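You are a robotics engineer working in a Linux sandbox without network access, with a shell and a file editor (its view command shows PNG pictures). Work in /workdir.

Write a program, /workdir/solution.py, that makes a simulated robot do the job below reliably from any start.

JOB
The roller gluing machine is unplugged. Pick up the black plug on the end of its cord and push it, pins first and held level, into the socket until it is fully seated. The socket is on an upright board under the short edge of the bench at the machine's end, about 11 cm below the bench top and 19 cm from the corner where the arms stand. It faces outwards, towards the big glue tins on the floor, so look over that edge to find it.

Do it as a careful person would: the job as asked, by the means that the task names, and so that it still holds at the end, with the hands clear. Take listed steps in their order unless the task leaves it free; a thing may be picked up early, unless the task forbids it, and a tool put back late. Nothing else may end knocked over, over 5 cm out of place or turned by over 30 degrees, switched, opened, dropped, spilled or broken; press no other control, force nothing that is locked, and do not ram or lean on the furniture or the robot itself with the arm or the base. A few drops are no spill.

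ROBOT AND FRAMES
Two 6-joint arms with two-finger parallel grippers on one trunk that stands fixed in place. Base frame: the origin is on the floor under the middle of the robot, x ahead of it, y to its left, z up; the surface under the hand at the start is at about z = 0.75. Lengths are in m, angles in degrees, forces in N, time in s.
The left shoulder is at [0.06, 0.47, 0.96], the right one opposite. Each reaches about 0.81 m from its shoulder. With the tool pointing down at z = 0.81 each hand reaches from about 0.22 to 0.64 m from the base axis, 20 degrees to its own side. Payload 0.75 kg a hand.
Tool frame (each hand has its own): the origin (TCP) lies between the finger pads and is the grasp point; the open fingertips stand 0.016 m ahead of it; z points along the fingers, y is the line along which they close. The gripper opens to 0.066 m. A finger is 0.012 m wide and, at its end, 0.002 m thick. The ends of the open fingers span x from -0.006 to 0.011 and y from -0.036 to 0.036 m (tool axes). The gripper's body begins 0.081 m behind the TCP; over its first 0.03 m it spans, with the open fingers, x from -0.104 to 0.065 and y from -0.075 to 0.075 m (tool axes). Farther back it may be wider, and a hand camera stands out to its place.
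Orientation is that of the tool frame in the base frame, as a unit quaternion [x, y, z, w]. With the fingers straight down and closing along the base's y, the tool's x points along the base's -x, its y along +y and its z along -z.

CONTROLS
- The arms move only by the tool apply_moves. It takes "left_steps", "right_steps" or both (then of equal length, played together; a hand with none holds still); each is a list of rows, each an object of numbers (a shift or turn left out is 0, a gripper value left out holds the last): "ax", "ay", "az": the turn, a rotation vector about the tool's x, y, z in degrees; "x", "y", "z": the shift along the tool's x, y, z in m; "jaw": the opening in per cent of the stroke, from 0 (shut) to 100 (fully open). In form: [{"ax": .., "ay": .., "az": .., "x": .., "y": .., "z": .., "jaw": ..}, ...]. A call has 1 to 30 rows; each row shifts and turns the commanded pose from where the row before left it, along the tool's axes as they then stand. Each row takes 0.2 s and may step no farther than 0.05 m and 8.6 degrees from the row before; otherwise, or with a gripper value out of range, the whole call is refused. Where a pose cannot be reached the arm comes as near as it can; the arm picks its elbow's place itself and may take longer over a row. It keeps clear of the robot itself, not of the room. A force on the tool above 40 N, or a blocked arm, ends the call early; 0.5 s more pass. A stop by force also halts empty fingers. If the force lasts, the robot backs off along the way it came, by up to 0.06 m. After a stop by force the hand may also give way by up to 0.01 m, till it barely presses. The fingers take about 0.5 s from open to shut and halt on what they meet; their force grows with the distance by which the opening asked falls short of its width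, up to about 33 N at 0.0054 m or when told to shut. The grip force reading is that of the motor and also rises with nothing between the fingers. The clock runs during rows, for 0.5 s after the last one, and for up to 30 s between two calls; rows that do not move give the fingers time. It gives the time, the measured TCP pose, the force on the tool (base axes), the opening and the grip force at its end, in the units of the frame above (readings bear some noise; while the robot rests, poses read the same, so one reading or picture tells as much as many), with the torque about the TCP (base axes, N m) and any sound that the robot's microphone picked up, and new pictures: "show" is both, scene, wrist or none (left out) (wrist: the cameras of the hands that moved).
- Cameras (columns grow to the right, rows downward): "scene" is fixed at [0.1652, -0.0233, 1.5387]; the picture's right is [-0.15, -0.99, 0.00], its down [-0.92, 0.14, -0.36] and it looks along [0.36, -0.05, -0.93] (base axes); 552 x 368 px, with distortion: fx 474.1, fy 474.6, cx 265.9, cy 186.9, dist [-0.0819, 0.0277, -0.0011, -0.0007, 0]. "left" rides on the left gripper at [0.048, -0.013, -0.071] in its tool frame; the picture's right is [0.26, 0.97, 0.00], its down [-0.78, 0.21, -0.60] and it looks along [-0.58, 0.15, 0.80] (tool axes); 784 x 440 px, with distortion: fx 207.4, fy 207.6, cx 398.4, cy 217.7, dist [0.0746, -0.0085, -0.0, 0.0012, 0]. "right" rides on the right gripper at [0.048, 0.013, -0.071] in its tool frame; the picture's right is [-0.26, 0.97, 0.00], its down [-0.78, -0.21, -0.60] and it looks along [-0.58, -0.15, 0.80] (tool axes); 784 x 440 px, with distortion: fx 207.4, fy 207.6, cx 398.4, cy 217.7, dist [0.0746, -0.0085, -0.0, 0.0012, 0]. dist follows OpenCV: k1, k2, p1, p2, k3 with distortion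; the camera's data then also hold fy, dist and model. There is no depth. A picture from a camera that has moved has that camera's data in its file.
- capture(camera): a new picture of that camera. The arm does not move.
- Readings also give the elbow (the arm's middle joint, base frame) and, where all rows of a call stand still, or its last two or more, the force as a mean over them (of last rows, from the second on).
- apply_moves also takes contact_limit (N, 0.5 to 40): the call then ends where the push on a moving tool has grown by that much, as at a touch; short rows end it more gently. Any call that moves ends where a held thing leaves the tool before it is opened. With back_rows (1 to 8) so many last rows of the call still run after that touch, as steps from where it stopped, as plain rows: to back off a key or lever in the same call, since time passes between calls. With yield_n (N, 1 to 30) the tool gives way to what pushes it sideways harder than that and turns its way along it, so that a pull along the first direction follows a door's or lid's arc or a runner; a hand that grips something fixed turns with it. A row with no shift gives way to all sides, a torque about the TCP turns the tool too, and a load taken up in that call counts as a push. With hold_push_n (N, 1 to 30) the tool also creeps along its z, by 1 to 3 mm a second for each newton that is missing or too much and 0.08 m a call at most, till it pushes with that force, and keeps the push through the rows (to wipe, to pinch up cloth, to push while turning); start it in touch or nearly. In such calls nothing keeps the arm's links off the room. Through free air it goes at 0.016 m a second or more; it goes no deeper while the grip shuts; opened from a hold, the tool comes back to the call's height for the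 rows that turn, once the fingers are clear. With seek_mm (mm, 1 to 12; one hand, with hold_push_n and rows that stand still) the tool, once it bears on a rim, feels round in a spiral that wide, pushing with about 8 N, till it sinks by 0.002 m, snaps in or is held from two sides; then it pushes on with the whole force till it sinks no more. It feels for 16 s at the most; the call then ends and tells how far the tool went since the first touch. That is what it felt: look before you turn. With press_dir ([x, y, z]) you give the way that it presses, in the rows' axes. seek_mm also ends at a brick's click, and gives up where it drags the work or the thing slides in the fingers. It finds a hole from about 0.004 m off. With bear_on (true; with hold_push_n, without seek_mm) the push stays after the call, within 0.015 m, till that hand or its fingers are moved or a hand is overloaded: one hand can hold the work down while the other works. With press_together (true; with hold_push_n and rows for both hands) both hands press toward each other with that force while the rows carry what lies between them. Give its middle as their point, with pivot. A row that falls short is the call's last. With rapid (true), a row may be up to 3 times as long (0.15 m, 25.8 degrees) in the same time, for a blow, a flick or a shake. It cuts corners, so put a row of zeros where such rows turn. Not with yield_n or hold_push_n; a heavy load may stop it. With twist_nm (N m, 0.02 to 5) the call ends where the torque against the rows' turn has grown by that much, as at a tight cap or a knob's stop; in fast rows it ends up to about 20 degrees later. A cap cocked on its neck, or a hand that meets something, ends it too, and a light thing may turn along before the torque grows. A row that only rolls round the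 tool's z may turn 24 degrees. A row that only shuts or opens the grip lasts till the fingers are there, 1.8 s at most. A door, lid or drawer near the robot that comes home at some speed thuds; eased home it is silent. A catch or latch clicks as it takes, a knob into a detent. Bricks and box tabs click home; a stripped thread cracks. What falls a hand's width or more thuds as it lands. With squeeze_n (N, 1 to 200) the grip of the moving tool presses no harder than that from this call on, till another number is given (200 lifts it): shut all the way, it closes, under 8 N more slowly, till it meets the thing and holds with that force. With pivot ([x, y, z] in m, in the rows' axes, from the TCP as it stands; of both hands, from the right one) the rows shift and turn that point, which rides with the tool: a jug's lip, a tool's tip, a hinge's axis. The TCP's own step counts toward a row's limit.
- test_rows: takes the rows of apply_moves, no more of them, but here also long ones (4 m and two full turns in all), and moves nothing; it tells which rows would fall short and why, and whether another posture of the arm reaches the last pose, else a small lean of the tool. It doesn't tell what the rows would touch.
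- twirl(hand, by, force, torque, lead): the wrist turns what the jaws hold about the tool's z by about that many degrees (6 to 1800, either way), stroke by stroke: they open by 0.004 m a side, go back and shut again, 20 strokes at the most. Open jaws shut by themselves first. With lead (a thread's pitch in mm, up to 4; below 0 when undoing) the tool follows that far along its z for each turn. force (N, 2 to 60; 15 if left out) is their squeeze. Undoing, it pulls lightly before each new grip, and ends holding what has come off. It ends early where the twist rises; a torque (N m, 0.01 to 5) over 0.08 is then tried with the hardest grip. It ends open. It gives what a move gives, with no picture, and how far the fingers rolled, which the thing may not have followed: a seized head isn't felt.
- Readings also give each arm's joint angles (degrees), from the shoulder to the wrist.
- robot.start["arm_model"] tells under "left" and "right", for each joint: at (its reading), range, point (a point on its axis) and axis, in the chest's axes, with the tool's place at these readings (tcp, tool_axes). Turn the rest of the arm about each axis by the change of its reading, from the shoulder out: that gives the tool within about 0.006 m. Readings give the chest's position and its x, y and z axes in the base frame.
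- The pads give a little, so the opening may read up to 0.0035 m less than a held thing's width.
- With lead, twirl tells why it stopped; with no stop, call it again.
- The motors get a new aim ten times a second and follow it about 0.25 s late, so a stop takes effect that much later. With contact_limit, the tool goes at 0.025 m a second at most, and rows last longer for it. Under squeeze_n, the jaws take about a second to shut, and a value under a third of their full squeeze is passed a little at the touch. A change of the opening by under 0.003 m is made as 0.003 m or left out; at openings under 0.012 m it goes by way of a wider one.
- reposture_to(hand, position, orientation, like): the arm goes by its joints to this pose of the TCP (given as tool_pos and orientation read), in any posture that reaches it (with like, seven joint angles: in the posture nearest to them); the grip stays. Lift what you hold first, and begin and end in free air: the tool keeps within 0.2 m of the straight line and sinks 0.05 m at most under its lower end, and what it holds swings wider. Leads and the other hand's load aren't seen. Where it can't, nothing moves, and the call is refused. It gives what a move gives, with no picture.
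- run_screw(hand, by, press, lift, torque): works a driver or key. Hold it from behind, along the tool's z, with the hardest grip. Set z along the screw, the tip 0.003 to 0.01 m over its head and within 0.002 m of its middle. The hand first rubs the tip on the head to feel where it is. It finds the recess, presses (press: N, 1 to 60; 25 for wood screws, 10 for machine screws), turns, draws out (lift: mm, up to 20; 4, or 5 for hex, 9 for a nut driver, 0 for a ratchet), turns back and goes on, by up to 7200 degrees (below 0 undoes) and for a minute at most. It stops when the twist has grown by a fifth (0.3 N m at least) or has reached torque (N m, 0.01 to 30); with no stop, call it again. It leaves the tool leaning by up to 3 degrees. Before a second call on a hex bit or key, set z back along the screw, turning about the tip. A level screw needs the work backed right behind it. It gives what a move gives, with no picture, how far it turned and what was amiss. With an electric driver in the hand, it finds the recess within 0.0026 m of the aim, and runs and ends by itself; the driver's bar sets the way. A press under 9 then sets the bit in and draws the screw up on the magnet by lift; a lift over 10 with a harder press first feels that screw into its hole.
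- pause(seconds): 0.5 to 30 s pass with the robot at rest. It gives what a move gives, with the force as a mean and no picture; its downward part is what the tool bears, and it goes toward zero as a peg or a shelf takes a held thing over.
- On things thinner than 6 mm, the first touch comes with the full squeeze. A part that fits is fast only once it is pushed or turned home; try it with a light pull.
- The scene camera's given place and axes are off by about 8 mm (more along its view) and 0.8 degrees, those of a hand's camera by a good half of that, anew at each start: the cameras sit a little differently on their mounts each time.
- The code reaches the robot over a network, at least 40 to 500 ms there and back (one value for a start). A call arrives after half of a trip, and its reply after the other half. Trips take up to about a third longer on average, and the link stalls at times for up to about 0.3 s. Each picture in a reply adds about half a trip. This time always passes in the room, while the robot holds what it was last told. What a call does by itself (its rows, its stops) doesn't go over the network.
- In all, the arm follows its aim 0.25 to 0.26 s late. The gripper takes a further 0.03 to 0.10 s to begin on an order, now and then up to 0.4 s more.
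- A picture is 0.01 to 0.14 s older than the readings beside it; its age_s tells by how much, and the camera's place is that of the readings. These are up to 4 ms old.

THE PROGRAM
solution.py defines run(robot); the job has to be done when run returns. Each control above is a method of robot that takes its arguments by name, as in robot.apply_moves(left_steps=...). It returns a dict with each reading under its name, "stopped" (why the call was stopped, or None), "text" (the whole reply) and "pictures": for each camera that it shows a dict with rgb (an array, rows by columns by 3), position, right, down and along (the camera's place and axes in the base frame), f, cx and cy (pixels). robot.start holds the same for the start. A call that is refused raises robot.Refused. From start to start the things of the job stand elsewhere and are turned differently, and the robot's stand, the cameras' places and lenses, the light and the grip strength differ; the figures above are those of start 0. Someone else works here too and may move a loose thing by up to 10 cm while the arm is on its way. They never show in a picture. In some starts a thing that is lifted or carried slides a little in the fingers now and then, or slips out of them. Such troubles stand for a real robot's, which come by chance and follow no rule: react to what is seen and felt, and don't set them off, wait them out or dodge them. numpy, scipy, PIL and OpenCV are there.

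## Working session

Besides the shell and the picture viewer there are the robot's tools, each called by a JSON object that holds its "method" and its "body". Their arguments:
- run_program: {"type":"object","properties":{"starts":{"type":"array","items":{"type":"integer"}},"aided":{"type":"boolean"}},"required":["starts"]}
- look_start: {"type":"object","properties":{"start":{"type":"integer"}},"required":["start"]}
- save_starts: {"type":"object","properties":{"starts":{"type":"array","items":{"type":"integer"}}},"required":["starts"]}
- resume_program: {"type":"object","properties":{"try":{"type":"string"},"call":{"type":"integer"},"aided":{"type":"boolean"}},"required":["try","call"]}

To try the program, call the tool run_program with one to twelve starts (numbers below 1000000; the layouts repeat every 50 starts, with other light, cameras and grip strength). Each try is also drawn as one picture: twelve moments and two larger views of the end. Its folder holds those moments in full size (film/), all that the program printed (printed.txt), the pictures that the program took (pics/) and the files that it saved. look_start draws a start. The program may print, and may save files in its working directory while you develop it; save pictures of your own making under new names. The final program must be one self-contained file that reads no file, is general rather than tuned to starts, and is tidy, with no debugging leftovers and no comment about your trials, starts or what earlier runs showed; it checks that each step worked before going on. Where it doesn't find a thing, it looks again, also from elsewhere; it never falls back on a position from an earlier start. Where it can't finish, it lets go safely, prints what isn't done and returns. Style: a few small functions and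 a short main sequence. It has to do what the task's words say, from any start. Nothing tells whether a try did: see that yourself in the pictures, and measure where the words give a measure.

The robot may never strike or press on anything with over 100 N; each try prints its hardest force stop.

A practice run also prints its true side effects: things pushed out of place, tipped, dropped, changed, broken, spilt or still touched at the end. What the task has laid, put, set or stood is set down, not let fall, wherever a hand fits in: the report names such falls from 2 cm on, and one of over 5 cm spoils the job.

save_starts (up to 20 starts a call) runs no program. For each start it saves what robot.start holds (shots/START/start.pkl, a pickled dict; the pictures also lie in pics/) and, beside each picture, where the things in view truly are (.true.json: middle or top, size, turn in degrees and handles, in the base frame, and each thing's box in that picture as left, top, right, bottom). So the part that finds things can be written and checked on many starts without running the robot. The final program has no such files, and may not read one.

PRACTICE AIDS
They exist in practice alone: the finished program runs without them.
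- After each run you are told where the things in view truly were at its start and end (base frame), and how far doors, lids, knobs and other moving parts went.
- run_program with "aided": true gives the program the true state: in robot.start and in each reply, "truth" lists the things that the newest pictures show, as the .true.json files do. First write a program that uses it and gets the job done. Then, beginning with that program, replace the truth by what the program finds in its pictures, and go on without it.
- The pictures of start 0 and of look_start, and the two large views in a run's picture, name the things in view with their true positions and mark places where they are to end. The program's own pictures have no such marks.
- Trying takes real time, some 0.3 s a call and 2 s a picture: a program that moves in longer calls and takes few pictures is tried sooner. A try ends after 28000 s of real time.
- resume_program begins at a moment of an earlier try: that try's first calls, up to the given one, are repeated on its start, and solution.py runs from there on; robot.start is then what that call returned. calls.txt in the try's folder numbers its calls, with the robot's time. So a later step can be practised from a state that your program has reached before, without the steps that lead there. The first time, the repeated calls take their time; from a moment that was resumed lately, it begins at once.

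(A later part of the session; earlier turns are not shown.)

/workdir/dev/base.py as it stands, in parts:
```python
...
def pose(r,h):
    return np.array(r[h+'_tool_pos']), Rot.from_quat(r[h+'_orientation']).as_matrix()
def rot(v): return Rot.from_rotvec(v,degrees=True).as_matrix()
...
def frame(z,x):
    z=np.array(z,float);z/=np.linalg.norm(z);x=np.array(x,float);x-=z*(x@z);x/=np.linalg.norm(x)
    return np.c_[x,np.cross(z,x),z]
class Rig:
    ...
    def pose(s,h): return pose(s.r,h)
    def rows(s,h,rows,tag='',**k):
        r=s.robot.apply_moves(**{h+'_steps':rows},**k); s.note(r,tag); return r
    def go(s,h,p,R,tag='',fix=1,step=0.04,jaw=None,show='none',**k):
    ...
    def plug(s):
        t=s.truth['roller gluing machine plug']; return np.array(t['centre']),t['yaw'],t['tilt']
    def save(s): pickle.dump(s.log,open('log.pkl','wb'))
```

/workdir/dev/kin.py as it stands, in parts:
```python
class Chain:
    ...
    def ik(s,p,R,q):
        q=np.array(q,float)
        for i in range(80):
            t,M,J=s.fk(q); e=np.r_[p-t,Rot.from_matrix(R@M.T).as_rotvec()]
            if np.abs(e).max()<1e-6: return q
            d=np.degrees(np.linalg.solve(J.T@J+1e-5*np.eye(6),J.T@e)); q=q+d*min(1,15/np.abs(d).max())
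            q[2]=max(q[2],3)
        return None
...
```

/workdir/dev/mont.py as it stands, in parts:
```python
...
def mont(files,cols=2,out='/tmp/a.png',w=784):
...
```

View /tmp/a.png

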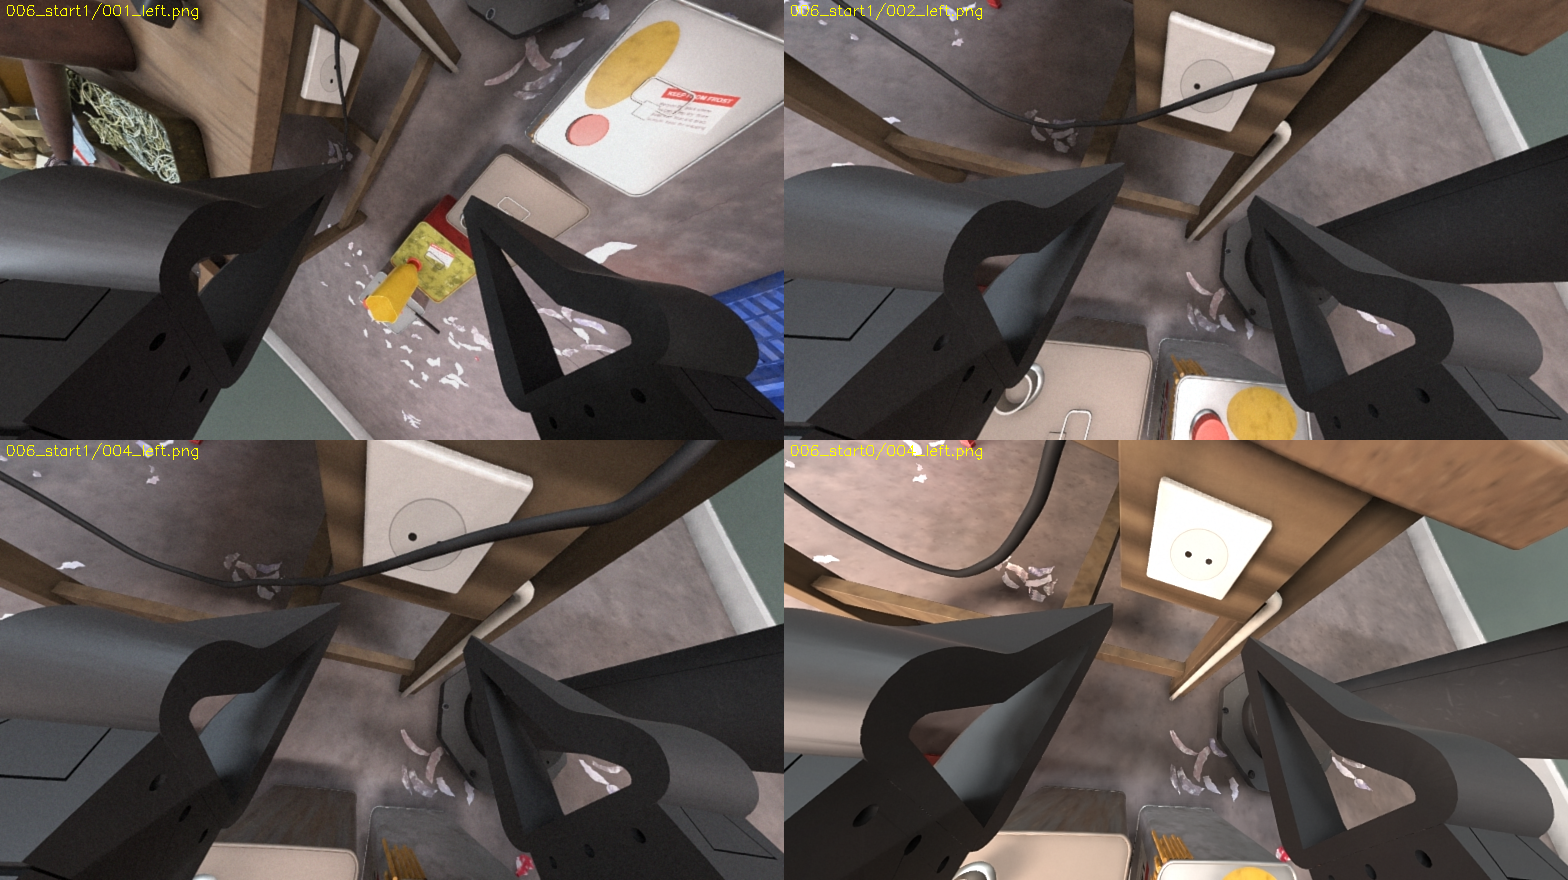

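```bash
cd /workdir && cat > dev/reach.py <<'E'
exec(open('dev/base.py').read()); exec(open('dev/kin.py').read())
import json
seen=set()
for s in range(30):
    d=pickle.load(open(f'shots/{s}/start.pkl','rb'))
    m=d['arm_model']['left']
    k=(tuple(d['chest position']),tuple(m['point'][1]),str(m['range']))
    if k not in seen: print(s,k); seen.add(k)
ch=Chain(d,'left')
# bench edge from scene pictures
import cv2
def cam(p): return np.c_[p['right'],p['down'],p['along']],np.array([[p['f'],0,p['cx']],[0,p['fy'],p['cy']],[0,0,1]])
tiles=[]
for s in (1,4,5,9,13,18):
    d=pickle.load(open(f'shots/{s}/start.pkl','rb')); p=d['pictures']['scene']; R,K=cam(p)
    th={t['name']:t for t in json.load(open(f'shots/{s}/pics/000_scene.true.json'))['things']}
    k=np.array(th['socket']['centre'])
    X,Y=np.meshgrid(k[0]+np.arange(-0.25,0.25,0.001),k[1]+np.arange(0.1,-0.2,-0.001))
    W=(np.c_[X.ravel(),Y.ravel(),np.full(X.size,0.75)]-p['position'])@R
    uv=cv2.projectPoints(W,np.zeros(3),np.zeros(3),K,p['dist'])[0].reshape(*X.shape,2).astype('f4')
    im=cv2.remap(p['rgb'][...,::-1].copy(),uv,None,cv2.INTER_CUBIC)
    cv2.line(im,(0,89),(500,89),(0,255,0),1); cv2.line(im,(60,0),(60,300),(0,255,0),1)
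    c=np.array(th['roller gluing machine plug']['centre']); 
    tiles.append(im)
cv2.imwrite('/tmp/a.png',np.vstack([np.hstack(tiles[:3]),np.hstack(tiles[3:])]))
print('min j2 over beta for tool y || x')
for x in (0.43,0.48,0.53):
  for y in (0.048,-0.002,-0.052):
    out=[]
    for b in (20,30,40,50,60,70,80):
        R=frame([0,-np.cos(np.radians(b)),-np.sin(np.radians(b))],[0,0,1])
        tip=np.array([x,y+0.011+0.012,0.645])
        q=ch.ik(tip-0.016*R[:,2],R,[30,60,70,90,50,40])
        out.append('  -- ' if q is None else f'{q[1]:5.1f}')
    print(x,y,*out)
E
python3 dev/reach.py
```

```text
0 ((0.0001, -0.0, 0.9599), (0.06, 0.47, 0.0), '[[-175.0, 175.0], [-104.0, 70.0], [0.0, 0.0], [2.0, 178.0], [-175.0, 175.0], [-105.0, 126.0], [-175.0, 175.0]]')
1 ((-0.0, -0.0001, 0.96), (0.06, 0.47, 0.0), '[[-175.0, 175.0], [-104.0, 70.0], [0.0, 0.0], [2.0, 178.0], [-175.0, 175.0], [-105.0, 126.0], [-175.0, 175.0]]')
2 ((-0.0, 0.0001, 0.96), (0.06, 0.47, 0.0), '[[-175.0, 175.0], [-104.0, 70.0], [0.0, 0.0], [2.0, 178.0], [-175.0, 175.0], [-105.0, 126.0], [-175.0, 175.0]]')
3 ((0.0001, -0.0, 0.9601), (0.06, 0.47, 0.0), '[[-175.0, 175.0], [-104.0, 70.0], [0.0, 0.0], [2.0, 178.0], [-175.0, 175.0], [-105.0, 126.0], [-175.0, 175.0]]')
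4 ((-0.0001, 0.0, 0.9601), (0.06, 0.47, 0.0), '[[-175.0, 175.0], [-104.0, 70.0], [0.0, 0.0], [2.0, 178.0], [-175.0, 175.0], [-105.0, 126.0], [-175.0, 175.0]]')
5 ((0.0002, 0.0001, 0.9599), (0.06, 0.47, 0.0), '[[-175.0, 175.0], [-104.0, 70.0], [0.0, 0.0], [2.0, 178.0], [-175.0, 175.0], [-105.0, 126.0], [-175.0, 175.0]]')
6 ((0.0, -0.0001, 0.9599), (0.06, 0.47, 0.0), '[[-175.0, 175.0], [-104.0, 70.0], [0.0, 0.0], [2.0, 178.0], [-175.0, 175.0], [-105.0, 126.0], [-175.0, 175.0]]')
7 ((-0.0001, -0.0001, 0.9599), (0.06, 0.47, 0.0), '[[-175.0, 175.0], [-104.0, 70.0], [0.0, 0.0], [2.0, 178.0], [-175.0, 175.0], [-105.0, 126.0], [-175.0, 175.0]]')
8 ((0.0001, -0.0001, 0.9599), (0.06, 0.47, 0.0), '[[-175.0, 175.0], [-104.0, 70.0], [0.0, 0.0], [2.0, 178.0], [-175.0, 175.0], [-105.0, 126.0], [-175.0, 175.0]]')
10 ((-0.0001, -0.0001, 0.9602), (0.06, 0.47, 0.0), '[[-175.0, 175.0], [-104.0, 70.0], [0.0, 0.0], [2.0, 178.0], [-175.0, 175.0], [-105.0, 126.0], [-175.0, 175.0]]')
12 ((0.0001, -0.0002, 0.9601), (0.06, 0.47, 0.0), '[[-175.0, 175.0], [-104.0, 70.0], [0.0, 0.0], [2.0, 178.0], [-175.0, 175.0], [-105.0, 126.0], [-175.0, 175.0]]')
13 ((0.0, 0.0001, 0.9601), (0.06, 0.47, 0.0), '[[-175.0, 175.0], [-104.0, 70.0], [0.0, 0.0], [2.0, 178.0], [-175.0, 175.0], [-105.0, 126.0], [-175.0, 175.0]]')
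14 ((-0.0, -0.0, 0.9598), (0.06, 0.47, 0.0), '[[-175.0, 175.0], [-104.0, 70.0], [0.0, 0.0], [2.0, 178.0], [-175.0, 175.0], [-105.0, 126.0], [-175.0, 175.0]]')
16 ((-0.0, -0.0002, 0.9601), (0.06, 0.47, 0.0), '[[-175.0, 175.0], [-104.0, 70.0], [0.0, 0.0], [2.0, 178.0], [-175.0, 175.0], [-105.0, 126.0], [-175.0, 175.0]]')
17 ((-0.0, 0.0002, 0.9599), (0.06, 0.47, 0.0), '[[-175.0, 175.0], [-104.0, 70.0], [0.0, 0.0], [2.0, 178.0], [-175.0, 175.0], [-105.0, 126.0], [-175.0, 175.0]]')
18 ((0.0003, 0.0001, 0.9601), (0.06, 0.47, 0.0), '[[-175.0, 175.0], [-104.0, 70.0], [0.0, 0.0], [2.0, 178.0], [-175.0, 175.0], [-105.0, 126.0], [-175.0, 175.0]]')
19 ((-0.0, 0.0, 0.96), (0.06, 0.47, 0.0), '[[-175.0, 175.0], [-104.0, 70.0], [0.0, 0.0], [2.0, 178.0], [-175.0, 175.0], [-105.0, 126.0], [-175.0, 175.0]]')
21 ((-0.0002, 0.0, 0.96), (0.06, 0.47, 0.0), '[[-175.0, 175.0], [-104.0, 70.0], [0.0, 0.0], [2.0, 178.0], [-175.0, 175.0], [-105.0, 126.0], [-175.0, 175.0]]')
23 ((-0.0, -0.0, 0.9601), (0.06, 0.47, 0.0), '[[-175.0, 175.0], [-104.0, 70.0], [0.0, 0.0], [2.0, 178.0], [-175.0, 175.0], [-105.0, 126.0], [-175.0, 175.0]]')
25 ((-0.0001, -0.0, 0.9599), (0.06, 0.47, 0.0), '[[-175.0, 175.0], [-104.0, 70.0], [0.0, 0.0], [2.0, 178.0], [-175.0, 175.0], [-105.0, 126.0], [-175.0, 175.0]]')
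26 ((-0.0001, 0.0, 0.96), (0.06, 0.47, 0.0), '[[-175.0, 175.0], [-104.0, 70.0], [0.0, 0.0], [2.0, 178.0], [-175.0, 175.0], [-105.0, 126.0], [-175.0, 175.0]]')
28 ((-0.0001, -0.0001, 0.96), (0.06, 0.47, 0.0), '[[-175.0, 175.0], [-104.0, 70.0], [0.0, 0.0], [2.0, 178.0], [-175.0, 175.0], [-105.0, 126.0], [-175.0, 175.0]]')
29 ((-0.0, -0.0001, 0.9602), (0.06, 0.47, 0.0), '[[-175.0, 175.0], [-104.0, 70.0], [0.0, 0.0], [2.0, 178.0], [-175.0, 175.0], [-105.0, 126.0], [-175.0, 175.0]]')
min j2 over beta for tool y || x
0.43 0.048  72.1  66.7  62.4  59.4  58.1  58.5  60.8
0.43 -0.002  74.3  69.1  65.3  63.0  62.4  63.9  67.8
0.43 -0.052  77.5  72.6  69.3  67.8  68.4  71.8  80.9
0.48 0.048  76.2  71.0  67.0  64.5  63.6  64.6  67.9
0.48 -0.002  79.2  74.2  70.6  68.8  69.0  71.7  78.9
0.48 -0.052  83.7  78.9  76.0  75.2  77.6   --    -- 
0.53 0.048  82.9  77.5  73.7  71.6  71.6  74.1  81.9
0.53 -0.002  87.6  82.2  78.9  78.0  80.3   --    -- 
0.53 -0.052 101.4  91.8  90.1   --    --    --    -- 
```

View /tmp/a.png

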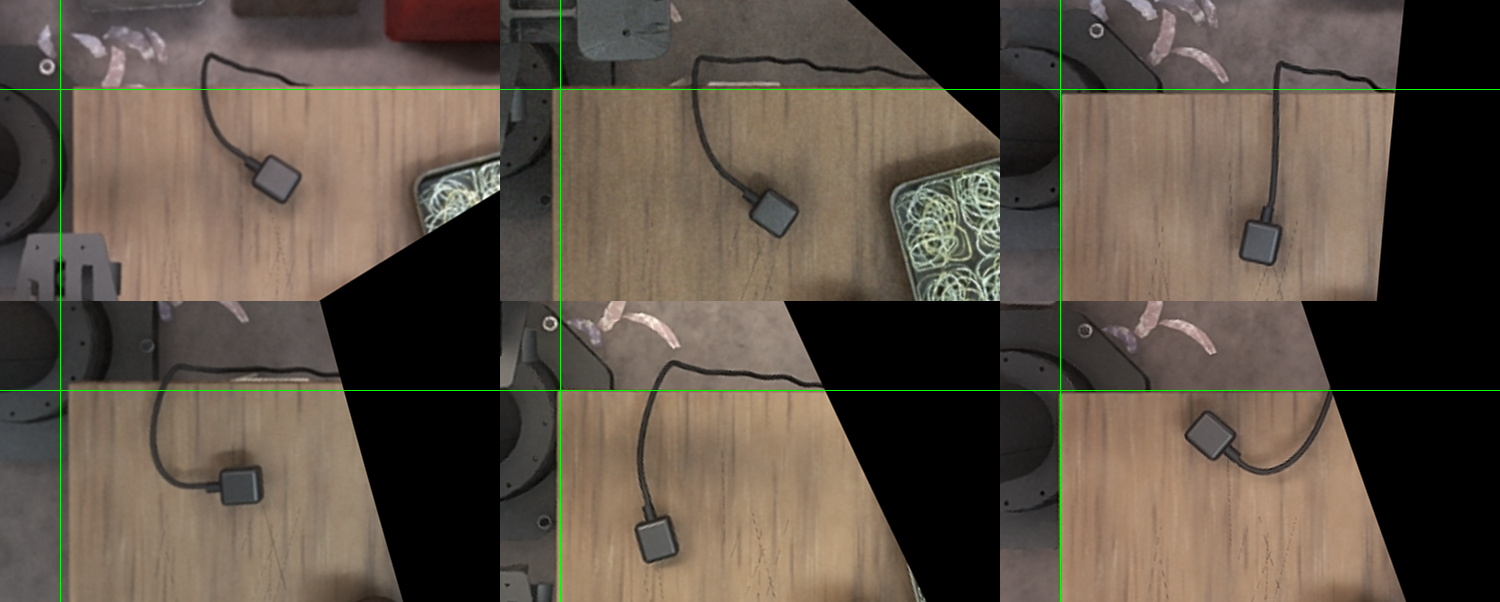

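```bash
cd /workdir && cat > dev/e5.py <<'E'
def run(robot):
    g=Rig(robot)
    c,yaw,tilt=g.plug()
    key=round(yaw)
    mode={168:('body',20),-163:('body',45),-167:('cord',0.027),170:('cord',0.06),-157:('body',33),151:('cord',0.035)}[key]
    yaw=yaw%360
    p,R=g.pose('left'); g.go('left',[0.33,0.25,1.0],R,'park',fix=0)
    P=rot([0,0,yaw]); body=c+P@[0,0,0.0095]
    def down(a): return rot([0,0,a])@frame([0,0,-1],[-1,0,0])
    if mode[0]=='body': a=yaw-90-mode[1]; at=body+[0,0,0.008]
    else: a=yaw-90; at=body+P@[0,-mode[1],0.004]
    print(mode)
    g.go('right',at+[0,0,0.08],down(a),'above',show='wrist')
    g.go('right',at,down(a),'at',show='wrist',step=0.01,fix=2)
    def rep(t): print(t,g.plug(),g.r['right_width'],g.r['right_grip_force'],g.pose('right')[0])
    rep('before')
    r=g.rows('right',[{'jaw':0},{},{}],'shut',show='wrist'); rep('shut')
    g.go('right',at+[0,0,0.08],down(a),'lift',show='both',fix=0); rep('lift')
    for i in range(2):
        robot.pause(seconds=15); g.rows('right',[{}],show='wrist'); rep('wait')
    H=np.array([c[0]-0.05,c[1]+0.02,0.88])
    g.go('right',H,down(a-110),'turn',show='both',fix=0); rep('turn')
    robot.pause(seconds=10); g.rows('right',[{}],show='wrist'); rep('wait')
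    g.go('left',H+[-0.03,0.15,-0.02],frame([0.2,-1,-0.6],[-1,0,0]),'look',show='wrist',fix=0)
    g.save()
E
cat dev/base.py dev/kin.py dev/e5.py > solution.py
```

```text
(no output)
```

{"method": "run_program", "body": {"starts": [5,13,26,17,16,7], "aided": true}}

```text
start 5: the program ran to its end; ended at 65 s after 16 calls; force stops 0; side effects: none; picture: runs/007_start5/film.png
truly, at the start (base frame, m): roller gluing machine plug middle [0.492, -0.132, 0.771], turned 168.0 degrees; socket middle [0.48, -0.002, 0.64], turned -180.0 degrees; wooden mallet middle [0.744, -0.316, 0.804], turned 151.0 degrees; white work tray middle [0.615, -0.385, 0.765], turned 90.0 degrees; tangle of rubber bands middle [0.687, -0.204, 0.769], turned 105.0 degrees; tangle of rubber bands middle [0.709, -0.285, 0.769], turned 105.0 degrees; tangle of rubber bands middle [0.665, -0.12, 0.769], turned 105.0 degrees; rubber band tin middle [0.716, -0.195, 0.769], turned 105.0 degrees; tangle of rubber bands middle [0.745, -0.187, 0.769], turned 105.0 degrees; glue pot lid middle [0.77, -0.409, 0.834], turned 90.0 degrees; tangle of rubber bands middle [0.767, -0.269, 0.769], turned 105.0 degrees; tangle of rubber bands middle [0.723, -0.105, 0.769], turned 105.0 degrees; batch card middle [0.602, -0.57, 0.759], turned 99.0 degrees; glued block of batch cards middle [0.598, -0.575, 0.755], turned 92.0 degrees; yellow glue pot middle [0.77, -0.409, 0.793], turned 90.0 degrees; yellow pull ring middle [0.721, -0.459, 0.752], turned 98.0 degrees
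truly, at the end (base frame, m): roller gluing machine plug middle [0.486, -0.135, 0.771], turned 164.0 degrees; socket middle [0.48, -0.002, 0.64], turned -180.0 degrees; tangle of rubber bands middle [0.665, -0.12, 0.769], turned 105.0 degrees; wooden mallet middle [0.744, -0.316, 0.804], turned 151.0 degrees; tangle of rubber bands middle [0.687, -0.204, 0.769], turned 105.0 degrees; tangle of rubber bands middle [0.723, -0.105, 0.769], turned 105.0 degrees; rubber band tin middle [0.716, -0.195, 0.769], turned 105.0 degrees; tangle of rubber bands middle [0.745, -0.187, 0.769], turned 105.0 degrees; tangle of rubber bands middle [0.709, -0.285, 0.769], turned 105.0 degrees; roller gluing machine cord middle [0.654, 0.005, 0.629]; white work tray middle [0.615, -0.385, 0.765], turned 90.0 degrees; tangle of rubber bands middle [0.767, -0.269, 0.769], turned 105.0 degrees
park left 0 err [ 0.  -0.8 -4.3] [0.1 0.8 0. ] None [39.2, 0.2, 0.0, 102.2, 0.1, 79.0, 39.2] [12.1, -9.7, 3.5]
('body', 20)
above right 0 err [ 0.7 -2.   0.7] [-0.1 -0.2 -0.6] None [37.9, 45.0, 0.0, 56.8, -0.2, 78.2, -19.5] [-20.8, -17.7, -1.7]
above right 1 err [ 0.5 -0.1  0.6] [-0.3 -0.  -0. ] None [38.0, 45.4, 0.0, 56.0, -0.2, 78.8, -20.0] [-21.2, -17.8, -2.2]
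at right 0 err [1.6 3.8 5.3] [ 0.5 -0.4  0.3] None [38.2, 51.0, 0.0, 60.3, 0.1, 68.1, -20.2] [4.4, 2.8, 4.8]
at right 1 err [-0.9  2.1  0.6] [0.1 0.1 0.3] None [38.2, 51.2, 0.0, 61.0, 0.1, 67.8, -20.2] [4.2, 3.9, 4.5]
at right 2 err [-0.4 -0.4 -1.7] [0.1 0.1 0.3] None [38.0, 51.2, 0.0, 61.4, 0.1, 67.5, -20.4] [4.6, 3.4, 5.0]
before (array([ 0.492, -0.132,  0.771]), 168.0, 0) 0.0659 0.0 [ 0.4916 -0.1324  0.7868]
shut (array([ 0.492, -0.132,  0.772]), 166.0, 1) 0.0382 32.5 [ 0.4911 -0.1328  0.7858]
lift right 0 err [ -5.4  -5.  -27. ] [-1.8  2.4 -0.1] stopped in row 4 (right hand): the held thing left the tool; the commanded pose is now the measured one [38.0, 47.6, 0.0, 57.3, 0.0, 78.1, -19.9] [-9.7, -8.4, -2.8]
lift (array([ 0.486, -0.135,  0.771]), 164.0, 1) 0.0 22.5 [ 0.4866 -0.137   0.8415]
wait (array([ 0.486, -0.135,  0.771]), 164.0, 1) 0.0 23.0 [ 0.4867 -0.137   0.8416]
wait (array([ 0.486, -0.135,  0.771]), 164.0, 1) 0.0 22.8 [ 0.4867 -0.137   0.8416]
turn right 0 err [  0.3  -1.6 -13.1] [-1.1  0.8 -0.1] None [43.1, 40.2, 0.0, 66.0, -0.3, 75.0, 95.2] [15.6, 13.3, -4.4]
turn (array([ 0.486, -0.135,  0.771]), 164.0, 1) 0.0 23.1 [ 0.4423 -0.1136  0.8669]
wait (array([ 0.486, -0.135,  0.771]), 164.0, 1) 0.0 22.8 [ 0.4423 -0.1136  0.8669]
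look left 0 err [0.7 4.6 2.5] [ 0.7 -0.2  0.2] None [39.2, 31.3, 0.0, 105.8, 104.1, 33.9, -45.6] [-8.6, 7.3, 5.8]

start 13: the program ran to its end; ended at 64 s after 16 calls; force stops 0; side effects: none; picture: runs/007_start13/film.png
truly, at the start (base frame, m): roller gluing machine plug middle [0.396, -0.082, 0.771], turned -163.0 degrees; socket middle [0.48, 0.048, 0.64], turned -180.0 degrees; wooden mallet middle [0.745, -0.266, 0.804], turned 151.0 degrees; tangle of rubber bands middle [0.665, -0.07, 0.769], turned 105.0 degrees; tangle of rubber bands middle [0.687, -0.153, 0.769], turned 105.0 degrees; white work tray middle [0.615, -0.335, 0.765], turned 90.0 degrees
truly, at the end (base frame, m): roller gluing machine plug middle [0.382, -0.056, 0.771], turned 175.0 degrees; socket middle [0.48, 0.048, 0.64], turned -180.0 degrees; tangle of rubber bands middle [0.665, -0.07, 0.769], turned 105.0 degrees; wooden mallet middle [0.745, -0.266, 0.804], turned 151.0 degrees; tangle of rubber bands middle [0.687, -0.153, 0.769], turned 105.0 degrees; roller gluing machine cord middle [0.604, 0.059, 0.631]; tangle of rubber bands middle [0.723, -0.055, 0.769], turned 105.0 degrees; rubber band tin middle [0.716, -0.144, 0.769], turned 105.0 degrees; white work tray middle [0.615, -0.335, 0.765], turned 90.0 degrees; tangle of rubber bands middle [0.709, -0.234, 0.769], turned 105.0 degrees; tangle of rubber bands middle [0.745, -0.137, 0.769], turned 105.0 degrees
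park left 0 err [-0.7 -3.2 -0.8] [0.6 0.8 0. ] None [39.8, 0.4, 0.0, 101.3, -0.2, 80.0, 39.8] [11.3, -10.9, 4.0]
('body', 45)
above right 0 err [-2.   0.3  2.2] [-0.1  0.1  0.1] None [49.3, 36.8, 0.0, 71.4, -0.1, 71.8, -12.8] [-14.6, -16.8, -0.8]
above right 1 err [-0.6 -0.4  0. ] [-0.2  0.1  0.1] None [49.2, 37.2, 0.0, 71.3, -0.1, 71.8, -13.0] [-15.0, -16.5, 0.1]
at right 0 err [5.5 5.1 7. ] [ 0.9 -0.8  0.1] None [49.0, 43.9, 0.0, 73.8, 0.0, 61.1, -13.1] [3.3, 5.1, 5.9]
at right 1 err [ 0.5  0.2 -0.8] [ 0.2 -0.1 -0.2] None [49.0, 44.0, 0.0, 75.4, 0.0, 60.4, -12.8] [4.8, 5.1, 5.3]
at right 2 err [ 0.2 -0.7 -1.6] [ 0.2 -0.  -0.2] None [49.0, 44.0, 0.0, 75.5, 0.0, 60.4, -12.8] [3.2, 3.7, 3.7]
before (array([ 0.396, -0.082,  0.771]), -163.0, 1) 0.066 0.0 [ 0.3962 -0.0827  0.7869]
shut (array([ 0.396, -0.083,  0.772]), -163.0, 1) 0.0525 33.2 [ 0.3953 -0.0836  0.7869]
lift right 0 err [ -5.4  -4.9 -23.1] [-2.   1.8 -0.1] stopped in row 4 (right hand): the held thing left the tool; the commanded pose is now the measured one [49.2, 39.4, 0.0, 71.9, 0.0, 71.5, -12.7] [1.8, 1.7, 0.0]
lift (array([ 0.382, -0.056,  0.771]), 175.0, 7) 0.0 25.0 [ 0.3906 -0.0869  0.8454]
wait (array([ 0.382, -0.056,  0.771]), 175.0, 7) 0.0 25.6 [ 0.3906 -0.0869  0.8454]
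wait (array([ 0.382, -0.056,  0.771]), 175.0, 7) 0.0 25.8 [ 0.3906 -0.0869  0.8454]
turn right 0 err [  1.6  -0.6 -13.4] [-1.1  0.7 -0.1] None [54.8, 35.2, 0.0, 75.1, 0.0, 70.9, 102.7] [13.3, 17.3, -3.4]
turn (array([ 0.382, -0.056,  0.771]), 175.0, 7) 0.0 26.2 [ 0.3476 -0.0626  0.8666]
wait (array([ 0.382, -0.056,  0.771]), 175.0, 7) 0.0 26.0 [ 0.3476 -0.0626  0.8667]
look left 0 err [4.1 0.6 6.3] [-0.2 -0.6  0.1] None [43.3, 19.2, 0.0, 129.8, 125.1, 37.3, -67.3] [3.4, -2.0, 5.9]

start 26: the program ran to its end; ended at 65 s after 16 calls; force stops 0; side effects: gluer plug is still touched; picture: runs/007_start26/film.png
truly, at the start (base frame, m): roller gluing machine plug middle [0.494, -0.135, 0.771], turned -157.0 degrees; socket middle [0.48, 0.048, 0.64], turned -180.0 degrees; wooden mallet middle [0.744, -0.266, 0.804], turned 151.0 degrees; white work tray middle [0.615, -0.335, 0.765], turned 90.0 degrees; tangle of rubber bands middle [0.709, -0.235, 0.769], turned 105.0 degrees; tangle of rubber bands middle [0.687, -0.154, 0.769], turned 105.0 degrees; glue pot lid middle [0.77, -0.359, 0.834], turned 90.0 degrees; tangle of rubber bands middle [0.665, -0.07, 0.769], turned 105.0 degrees; rubber band tin middle [0.716, -0.145, 0.769], turned 105.0 degrees; yellow pull ring middle [0.721, -0.409, 0.752], turned 98.0 degrees; yellow glue pot middle [0.77, -0.359, 0.793], turned 90.0 degrees; tangle of rubber bands middle [0.767, -0.219, 0.769], turned 105.0 degrees; tangle of rubber bands middle [0.745, -0.137, 0.769], turned 105.0 degrees; tangle of rubber bands middle [0.723, -0.055, 0.769], turned 105.0 degrees; tally sheet middle [0.737, -0.507, 0.764], its own corners [[0.822, -0.577, 0.763], [0.831, -0.45, 0.764], [0.652, -0.437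, 0.764], [0.643, -0.565, 0.763]], 100% lying open; tally book middle [0.753, -0.509, 0.758], turned 86.0 degrees
truly, at the end (base frame, m): roller gluing machine plug middle [0.46, -0.121, 0.871], turned 73.0 degrees; socket middle [0.48, 0.048, 0.64], turned -180.0 degrees; wooden mallet middle [0.744, -0.266, 0.804], turned 151.0 degrees; tangle of rubber bands middle [0.665, -0.07, 0.769], turned 105.0 degrees; tangle of rubber bands middle [0.687, -0.154, 0.769], turned 105.0 degrees; roller gluing machine cord middle [0.666, 0.027, 0.712]; rubber band tin middle [0.716, -0.145, 0.769], turned 105.0 degrees; white work tray middle [0.615, -0.335, 0.765], turned 90.0 degrees; tangle of rubber bands middle [0.723, -0.055, 0.769], turned 105.0 degrees; tangle of rubber bands middle [0.709, -0.235, 0.769], turned 105.0 degrees; tangle of rubber bands middle [0.745, -0.137, 0.769], turned 105.0 degrees; tangle of rubber bands middle [0.767, -0.219, 0.769], turned 105.0 degrees; leather strip middle [0.818, -0.152, 0.751], turned 110.0 degrees; leather strip middle [0.827, -0.136, 0.751], turned 116.0 degrees; glue pot lid middle [0.77, -0.359, 0.834], turned 90.0 degrees; yellow glue pot middle [0.77, -0.359, 0.793], turned 90.0 degrees
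park left 0 err [ 0.2 -2.3 -3.1] [0.6 0.7 0.1] None [39.5, 0.5, 0.0, 101.6, -0.1, 79.5, 39.5] [12.7, -11.0, 4.4]
('body', 33)
above right 0 err [ 1.8 -2.   4.2] [-0.2 -0.3 -0.6] None [37.5, 44.9, 0.0, 56.3, -0.3, 78.7, -42.0] [-21.5, -17.6, -2.5]
above right 1 err [1.8 0.3 3.1] [ 0.1 -0.5  0.2] None [37.7, 45.0, 0.0, 56.3, -0.3, 78.3, -42.5] [-0.2, -2.6, 3.2]
at right 0 err [0.6 2.4 0.9] [ 0.4 -0.3  0.3] None [37.8, 51.0, 0.0, 61.1, 0.1, 67.4, -42.5] [0.9, -1.1, 4.4]
at right 1 err [-0.4  1.5  0.1] [ 0.2 -0.   0.3] None [37.8, 51.1, 0.0, 61.1, 0.1, 67.6, -42.5] [-3.5, -1.3, 3.5]
at right 2 err [-1.8  0.5 -1.9] [-0.2  0.4  0. ] None [37.8, 51.3, 0.0, 61.2, 0.1, 68.0, -42.3] [-7.1, -5.1, 2.6]
before (array([ 0.494, -0.135,  0.771]), -157.0, 7) 0.066 0.1 [ 0.4922 -0.1345  0.7866]
shut (array([ 0.492, -0.128,  0.772]), -173.0, 9) 0.0396 32.7 [ 0.4923 -0.1348  0.7866]
lift right 0 err [ -6.2  -4.6 -30.2] [-1.9  2.4 -0.1] None [37.7, 47.8, 0.0, 57.6, -0.1, 77.7, -42.3] [-2.7, -1.6, -10.5]
lift (array([ 0.487, -0.131,  0.823]), -177.0, 11) 0.0382 28.0 [ 0.4878 -0.1396  0.8383]
wait (array([ 0.487, -0.131,  0.823]), -177.0, 11) 0.038 27.5 [ 0.4878 -0.1396  0.8384]
wait (array([ 0.487, -0.131,  0.823]), -178.0, 12) 0.038 27.9 [ 0.4879 -0.1395  0.8385]
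turn right 0 err [3.8 0.2 6.3] [ 0.7 -0.7  0.2] None [42.5, 38.0, 0.0, 66.2, 0.1, 74.9, 72.2] [13.2, 11.5, -5.3]
turn (array([ 0.46 , -0.121,  0.871]), 73.0, 9) 0.0382 27.6 [ 0.4478 -0.1148  0.8863]
wait (array([ 0.46 , -0.121,  0.871]), 73.0, 9) 0.0382 27.4 [ 0.4478 -0.1148  0.8863]
look left 0 err [0.5 2.9 7.7] [-0.4 -0.5  0.4] None [39.5, 31.3, 0.0, 105.2, 105.2, 34.1, -46.2] [-11.1, 8.2, 5.4]

start 17: the program ran to its end; ended at 70 s after 16 calls; force stops 0; side effects: gluer plug is still touched; picture: runs/007_start17/film.png
truly, at the start (base frame, m): roller gluing machine plug middle [0.393, -0.076, 0.771], turned -167.0 degrees; socket middle [0.43, -0.002, 0.64], turned -180.0 degrees; wooden mallet middle [0.694, -0.316, 0.804], turned 151.0 degrees; tangle of rubber bands middle [0.615, -0.12, 0.769], turned 105.0 degrees; tangle of rubber bands middle [0.637, -0.204, 0.769], turned 105.0 degrees; tangle of rubber bands middle [0.673, -0.105, 0.769], turned 105.0 degrees; rubber band tin middle [0.666, -0.195, 0.769], turned 105.0 degrees; white work tray middle [0.565, -0.385, 0.765], turned 90.0 degrees; tangle of rubber bands middle [0.659, -0.285, 0.769], turned 105.0 degrees; tangle of rubber bands middle [0.695, -0.187, 0.769], turned 105.0 degrees
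truly, at the end (base frame, m): roller gluing machine plug middle [0.325, -0.053, 0.87], turned 82.0 degrees; socket middle [0.43, -0.002, 0.64], turned -180.0 degrees; tangle of rubber bands middle [0.615, -0.12, 0.769], turned 105.0 degrees; roller gluing machine cord middle [0.574, 0.002, 0.673]; wooden mallet middle [0.694, -0.316, 0.804], turned 151.0 degrees; tangle of rubber bands middle [0.673, -0.105, 0.769], turned 105.0 degrees; tangle of rubber bands middle [0.637, -0.204, 0.769], turned 105.0 degrees; rubber band tin middle [0.666, -0.195, 0.769], turned 105.0 degrees; tangle of rubber bands middle [0.695, -0.187, 0.769], turned 105.0 degrees; tangle of rubber bands middle [0.659, -0.285, 0.769], turned 105.0 degrees; white work tray middle [0.565, -0.385, 0.765], turned 90.0 degrees; tangle of rubber bands middle [0.717, -0.269, 0.769], turned 105.0 degrees
park left 0 err [ 0.6 -0.3 -3.9] [0.5 0.7 0. ] None [39.1, 0.3, 0.0, 102.0, 0.1, 79.2, 39.0] [11.7, -10.6, 2.8]
('cord', 0.027)
above right 0 err [ 0.1 -3.   3.3] [-0.1 -0.1 -0.5] None [52.0, 40.8, 0.0, 64.8, -0.2, 74.4, -50.6] [-14.3, -19.2, -0.5]
above right 1 err [ 0.9  0.8 -0.5] [ 0.  -0.2  0.2] None [52.2, 41.8, 0.0, 63.7, -0.2, 74.4, -51.0] [-15.1, -20.5, -1.2]
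at right 0 err [2.9 4.6 6.1] [ 0.6 -0.6  0.3] None [52.2, 48.1, 0.0, 66.7, -0.1, 64.5, -51.1] [2.8, 4.7, 5.7]
at right 1 err [-1.9  0.6 -1. ] [0.  0.4 0.1] None [52.2, 48.3, 0.0, 67.8, 0.3, 64.2, -51.1] [3.7, 6.6, 4.7]
at right 2 err [-0.4 -0.2 -1.1] [-0.3  0.1 -0.1] None [52.2, 48.3, 0.0, 67.9, -0.2, 64.1, -50.7] [-2.1, -2.1, 3.3]
before (array([ 0.393, -0.076,  0.771]), -167.0, 5) 0.0659 0.2 [ 0.3865 -0.0499  0.7834]
shut (array([ 0.394, -0.076,  0.771]), -169.0, 5) 0.0352 32.8 [ 0.3868 -0.0496  0.7832]
lift right 0 err [ -4.8  -6.6 -27.2] [-2.5  1.7 -0.1] None [52.2, 43.9, 0.0, 65.1, -0.2, 73.9, -50.7] [0.1, -0.9, -9.7]
lift (array([ 0.39 , -0.083,  0.826]), -169.0, 7) 0.0352 32.5 [ 0.3821 -0.0563  0.8373]
wait (array([ 0.39 , -0.083,  0.826]), -169.0, 7) 0.0352 33.9 [ 0.3822 -0.0563  0.8374]
wait (array([ 0.39 , -0.083,  0.827]), -169.0, 7) 0.0352 33.1 [ 0.3822 -0.0563  0.8375]
turn right 0 err [3.  1.5 3.9] [ 0.4 -0.5  0.1] None [55.5, 33.9, 0.0, 74.0, -0.1, 71.5, 62.4] [9.7, 12.2, -6.1]
turn (array([ 0.325, -0.053,  0.87 ]), 82.0, 1) 0.0352 32.0 [ 0.346  -0.0545  0.8839]
wait (array([ 0.325, -0.053,  0.87 ]), 82.0, 1) 0.0352 32.8 [ 0.346  -0.0545  0.8839]
look left 0 err [ 4.4 -1.7 11.1] [-0.7 -1.3  0.1] None [43.2, 18.0, 0.0, 131.2, 126.1, 38.0, -68.8] [3.7, -2.1, 6.9]

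start 16: the program ran to its end; ended at 66 s after 16 calls; force stops 0; side effects: gluer cord is still touched; picture: runs/007_start16/film.png
truly, at the start (base frame, m): roller gluing machine plug middle [0.519, -0.174, 0.771], turned 170.0 degrees; socket middle [0.53, -0.002, 0.64], turned -180.0 degrees; wooden mallet middle [0.794, -0.316, 0.804], turned 151.0 degrees; white work tray middle [0.665, -0.385, 0.765], turned 90.0 degrees; tangle of rubber bands middle [0.737, -0.204, 0.769], turned 105.0 degrees; tangle of rubber bands middle [0.715, -0.12, 0.769], turned 105.0 degrees; tangle of rubber bands middle [0.759, -0.285, 0.769], turned 105.0 degrees
truly, at the end (base frame, m): roller gluing machine plug middle [0.428, -0.115, 0.872], turned 53.0 degrees; socket middle [0.53, -0.002, 0.64], turned -180.0 degrees; wooden mallet middle [0.794, -0.316, 0.804], turned 151.0 degrees; roller gluing machine cord middle [0.676, -0.023, 0.728]; tangle of rubber bands middle [0.715, -0.12, 0.769], turned 105.0 degrees; tangle of rubber bands middle [0.737, -0.204, 0.769], turned 105.0 degrees; rubber band tin middle [0.766, -0.195, 0.769], turned 105.0 degrees; tangle of rubber bands middle [0.773, -0.105, 0.769], turned 105.0 degrees; white work tray middle [0.665, -0.385, 0.765], turned 90.0 degrees; tangle of rubber bands middle [0.759, -0.285, 0.769], turned 105.0 degrees; tangle of rubber bands middle [0.795, -0.187, 0.769], turned 105.0 degrees; tangle of rubber bands middle [0.817, -0.269, 0.769], turned 105.0 degrees; leather strip middle [0.868, -0.202, 0.751], turned 110.0 degrees; leather strip middle [0.877, -0.186, 0.751], turned 116.0 degrees; glue pot lid middle [0.82, -0.409, 0.834], turned 90.0 degrees; yellow glue pot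 middle [0.82, -0.409, 0.793], turned 90.0 degrees
park left 0 err [ 0.1 -1.1 -6. ] [0.2 0.7 0. ] None [39.2, 0.3, 0.0, 102.4, 0.2, 78.6, 39.2] [11.7, -10.7, 2.5]
('cord', 0.06)
above right 0 err [ 1.9 -1.7  5.8] [ 0.1 -0.2 -0.3] None [36.9, 59.3, 0.0, 29.2, -0.1, 91.3, -42.8] [-1.4, -1.3, 3.9]
above right 1 err [0.6 0.3 1.6] [ 0.1 -0.2  0. ] None [37.1, 59.5, 0.0, 29.5, -0.1, 90.8, -42.9] [-1.6, -1.4, 4.2]
at right 0 err [-0.3  2.7  0.3] [ 0.2 -0.   0. ] None [37.3, 63.5, 0.0, 37.3, 0.1, 79.2, -42.8] [3.3, 2.4, 4.6]
at right 1 err [-1.8  1.1 -3.8] [-0.1  0.2  0.1] None [37.3, 63.5, 0.0, 38.2, 0.1, 78.6, -42.9] [2.3, 2.2, 3.7]
at right 2 err [-1.  -1.2 -2.7] [-0.4  0.6  0. ] None [37.1, 63.5, 0.0, 37.8, 0.1, 79.3, -43.0] [-22.6, -16.3, 1.0]
before (array([ 0.519, -0.174,  0.771]), 170.0, 3) 0.066 0.1 [ 0.5284 -0.1161  0.7818]
shut (array([ 0.508, -0.171,  0.772]), 160.0, 4) 0.0035 32.5 [ 0.5287 -0.1158  0.7809]
lift right 0 err [ -6.2  -2.9 -25.5] [-1.7  2.   0.3] None [37.3, 61.2, 0.0, 31.4, -0.2, 90.0, -43.1] [0.3, -0.1, -8.0]
lift (array([ 0.508, -0.172,  0.821]), 162.0, 14) 0.0035 33.0 [ 0.5232 -0.1178  0.839 ]
wait (array([ 0.508, -0.172,  0.822]), 162.0, 15) 0.0035 32.8 [ 0.5233 -0.118   0.8392]
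wait (array([ 0.508, -0.172,  0.822]), 162.0, 15) 0.0035 33.3 [ 0.5234 -0.118   0.8393]
turn right 0 err [3.6 0.2 3.9] [ 0.5 -0.5  0.1] None [37.4, 37.0, 0.0, 68.4, 0.2, 73.9, 67.2] [20.2, 16.1, -2.1]
turn (array([ 0.428, -0.115,  0.872]), 53.0, 18) 0.0035 32.7 [ 0.4726 -0.1538  0.8839]
wait (array([ 0.428, -0.115,  0.872]), 53.0, 18) 0.0035 32.9 [ 0.4726 -0.1536  0.884 ]
look left 0 err [ 1.3  2.1 14.9] [-0.4 -0.9  0.6] None [41.4, 36.5, 0.0, 93.0, 96.8, 31.2, -34.7] [-10.5, 9.9, 5.4]

start 7: the program ran to its end; ended at 65 s after 16 calls; force stops 0; side effects: gluer plug is still touched; gluer cord is still touched; picture: runs/007_start7/film.png
truly, at the start (base frame, m): roller gluing machine plug middle [0.447, -0.17, 0.771], turned 151.0 degrees; socket middle [0.43, -0.002, 0.64], turned -180.0 degrees; wooden mallet middle [0.694, -0.316, 0.804], turned 151.0 degrees; white work tray middle [0.565, -0.385, 0.765], turned 90.0 degrees; glue pot lid middle [0.72, -0.409, 0.834], turned 90.0 degrees; tangle of rubber bands middle [0.659, -0.285, 0.769], turned 105.0 degrees; batch card middle [0.552, -0.57, 0.759], turned 99.0 degrees; glued block of batch cards middle [0.548, -0.575, 0.755], turned 92.0 degrees; yellow pull ring middle [0.671, -0.459, 0.752], turned 98.0 degrees; yellow glue pot middle [0.72, -0.409, 0.793], turned 90.0 degrees; tangle of rubber bands middle [0.637, -0.204, 0.769], turned 105.0 degrees; tangle of rubber bands middle [0.717, -0.269, 0.769], turned 105.0 degrees; rubber band tin middle [0.666, -0.195, 0.769], turned 105.0 degrees; tally sheet middle [0.687, -0.557, 0.764], its own corners [[0.772, -0.627, 0.763], [0.781, -0.5, 0.764], [0.602, -0.487, 0.764], [0.593, -0.615, 0.763]], 100% lying open; tangle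 of rubber bands middle [0.695, -0.187, 0.769], turned 105.0 degrees; tangle of rubber bands middle [0.615, -0.12, 0.769], turned 105.0 degrees
truly, at the end (base frame, m): roller gluing machine plug middle [0.375, -0.115, 0.88], turned 35.0 degrees; socket middle [0.43, -0.002, 0.64], turned -180.0 degrees; wooden mallet middle [0.694, -0.316, 0.804], turned 151.0 degrees; tangle of rubber bands middle [0.615, -0.12, 0.769], turned 105.0 degrees; roller gluing machine cord middle [0.594, -0.019, 0.717]; tangle of rubber bands middle [0.637, -0.204, 0.769], turned 105.0 degrees; tangle of rubber bands middle [0.673, -0.105, 0.769], turned 105.0 degrees; rubber band tin middle [0.666, -0.195, 0.769], turned 105.0 degrees; white work tray middle [0.565, -0.385, 0.765], turned 90.0 degrees; tangle of rubber bands middle [0.659, -0.285, 0.769], turned 105.0 degrees; tangle of rubber bands middle [0.695, -0.187, 0.769], turned 105.0 degrees; tangle of rubber bands middle [0.717, -0.269, 0.769], turned 105.0 degrees; leather strip middle [0.768, -0.202, 0.751], turned 110.0 degrees; leather strip middle [0.777, -0.186, 0.751], turned 116.0 degrees; glue pot lid middle [0.72, -0.409, 0.834], turned 90.0 degrees; yellow glue pot middle [0.72, -0.409, 0.793], turned 90.0 degrees
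park left 0 err [ 0.8 -1.6 -3.3] [0.5 0.7 0. ] None [39.3, 0.5, 0.0, 101.7, 0.0, 79.5, 39.1] [11.8, -10.3, 2.7]
('cord', 0.035)
above right 0 err [-0.3 -1.4  4.6] [-0.3  0.1 -0.5] None [39.3, 38.9, 0.0, 68.1, -0.2, 73.3, -21.2] [-14.8, -12.2, 0.4]
above right 1 err [1.8 0.8 3. ] [ 0.3 -0.7 -0.1] None [39.3, 39.0, 0.0, 68.1, -0.2, 72.3, -21.6] [-1.7, -1.0, 4.1]
at right 0 err [1.9 1.6 0. ] [ 0.1 -0.2  0.3] None [39.3, 46.4, 0.0, 71.3, -0.1, 62.1, -22.0] [2.9, 1.9, 5.1]
at right 1 err [-0.6  0.1 -2.8] [-0.1  0.1  0.2] None [39.3, 46.4, 0.0, 72.0, 0.1, 61.8, -22.0] [-0.1, 0.0, 3.0]
at right 2 err [-0.8 -0.  -2.8] [-0.1  0.1  0.3] None [39.3, 46.4, 0.0, 72.0, 0.1, 61.9, -22.0] [1.0, 0.0, 1.7]
before (array([ 0.447, -0.17 ,  0.771]), 151.0, 5) 0.066 0.0 [ 0.4632 -0.1394  0.7817]
shut (array([ 0.438, -0.167,  0.772]), 144.0, 6) 0.008 32.9 [ 0.4627 -0.14    0.7817]
lift right 0 err [ -6.3  -2.7 -23.8] [-1.6  2.4  0.1] None [39.4, 41.6, 0.0, 68.7, 0.3, 72.4, -21.8] [1.4, 1.7, -10.0]
lift (array([ 0.432, -0.169,  0.832]), 144.0, 8) 0.008 32.9 [ 0.4577 -0.1421  0.8407]
wait (array([ 0.432, -0.17 ,  0.832]), 144.0, 8) 0.008 32.6 [ 0.4577 -0.1421  0.8407]
wait (array([ 0.432, -0.17 ,  0.832]), 145.0, 8) 0.008 33.1 [ 0.4577 -0.1421  0.8408]
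turn right 0 err [ 3.  -0.1  6. ] [ 0.3 -1.2  0.1] None [43.4, 26.4, 0.0, 86.4, -0.5, 66.1, 92.5] [14.2, 12.4, -3.2]
turn (array([ 0.375, -0.115,  0.88 ]), 35.0, 11) 0.008 32.8 [ 0.4    -0.1501  0.886 ]
wait (array([ 0.375, -0.115,  0.88 ]), 35.0, 11) 0.008 33.1 [ 0.4    -0.1501  0.8861]
look left 0 err [ 1.   1.9 10.6] [-0.4 -0.9  0.3] None [47.7, 29.8, 0.0, 107.5, 115.8, 29.1, -52.0] [-8.9, 8.8, 5.8]
```

```bash
cd /workdir && cat > dev/crop.py <<'E'
import sys,cv2,numpy as np
sys.path.insert(0,'dev'); from mont import mont
cols,x,y,w,h,W=map(int,sys.argv[1:7]); I=[]
for f in sys.argv[7:]:
    i=cv2.imread(f)[max(0,y-h):y+h,max(0,x-w):x+w]; i=cv2.resize(i,(W,int(W*i.shape[0]/i.shape[1])),interpolation=cv2.INTER_CUBIC)
    cv2.putText(i,'/'.join(f.split('/')[-3::2]),(5,15),0,0.45,(0,255,255),1); I.append(i)
mont(I,cols,w=W)
E
F=""; for s in 5 13 26 7 16; do F="$F $(ls runs/007_start$s/pics/*right.png | sed -n '4p')"; done; for s in 26 7 16; do F="$F $(ls runs/007_start$s/pics/*left.png | tail -1)"; done; python3 dev/crop.py 4 410 150 130 130 400 $F
```

```text
(no output)
```

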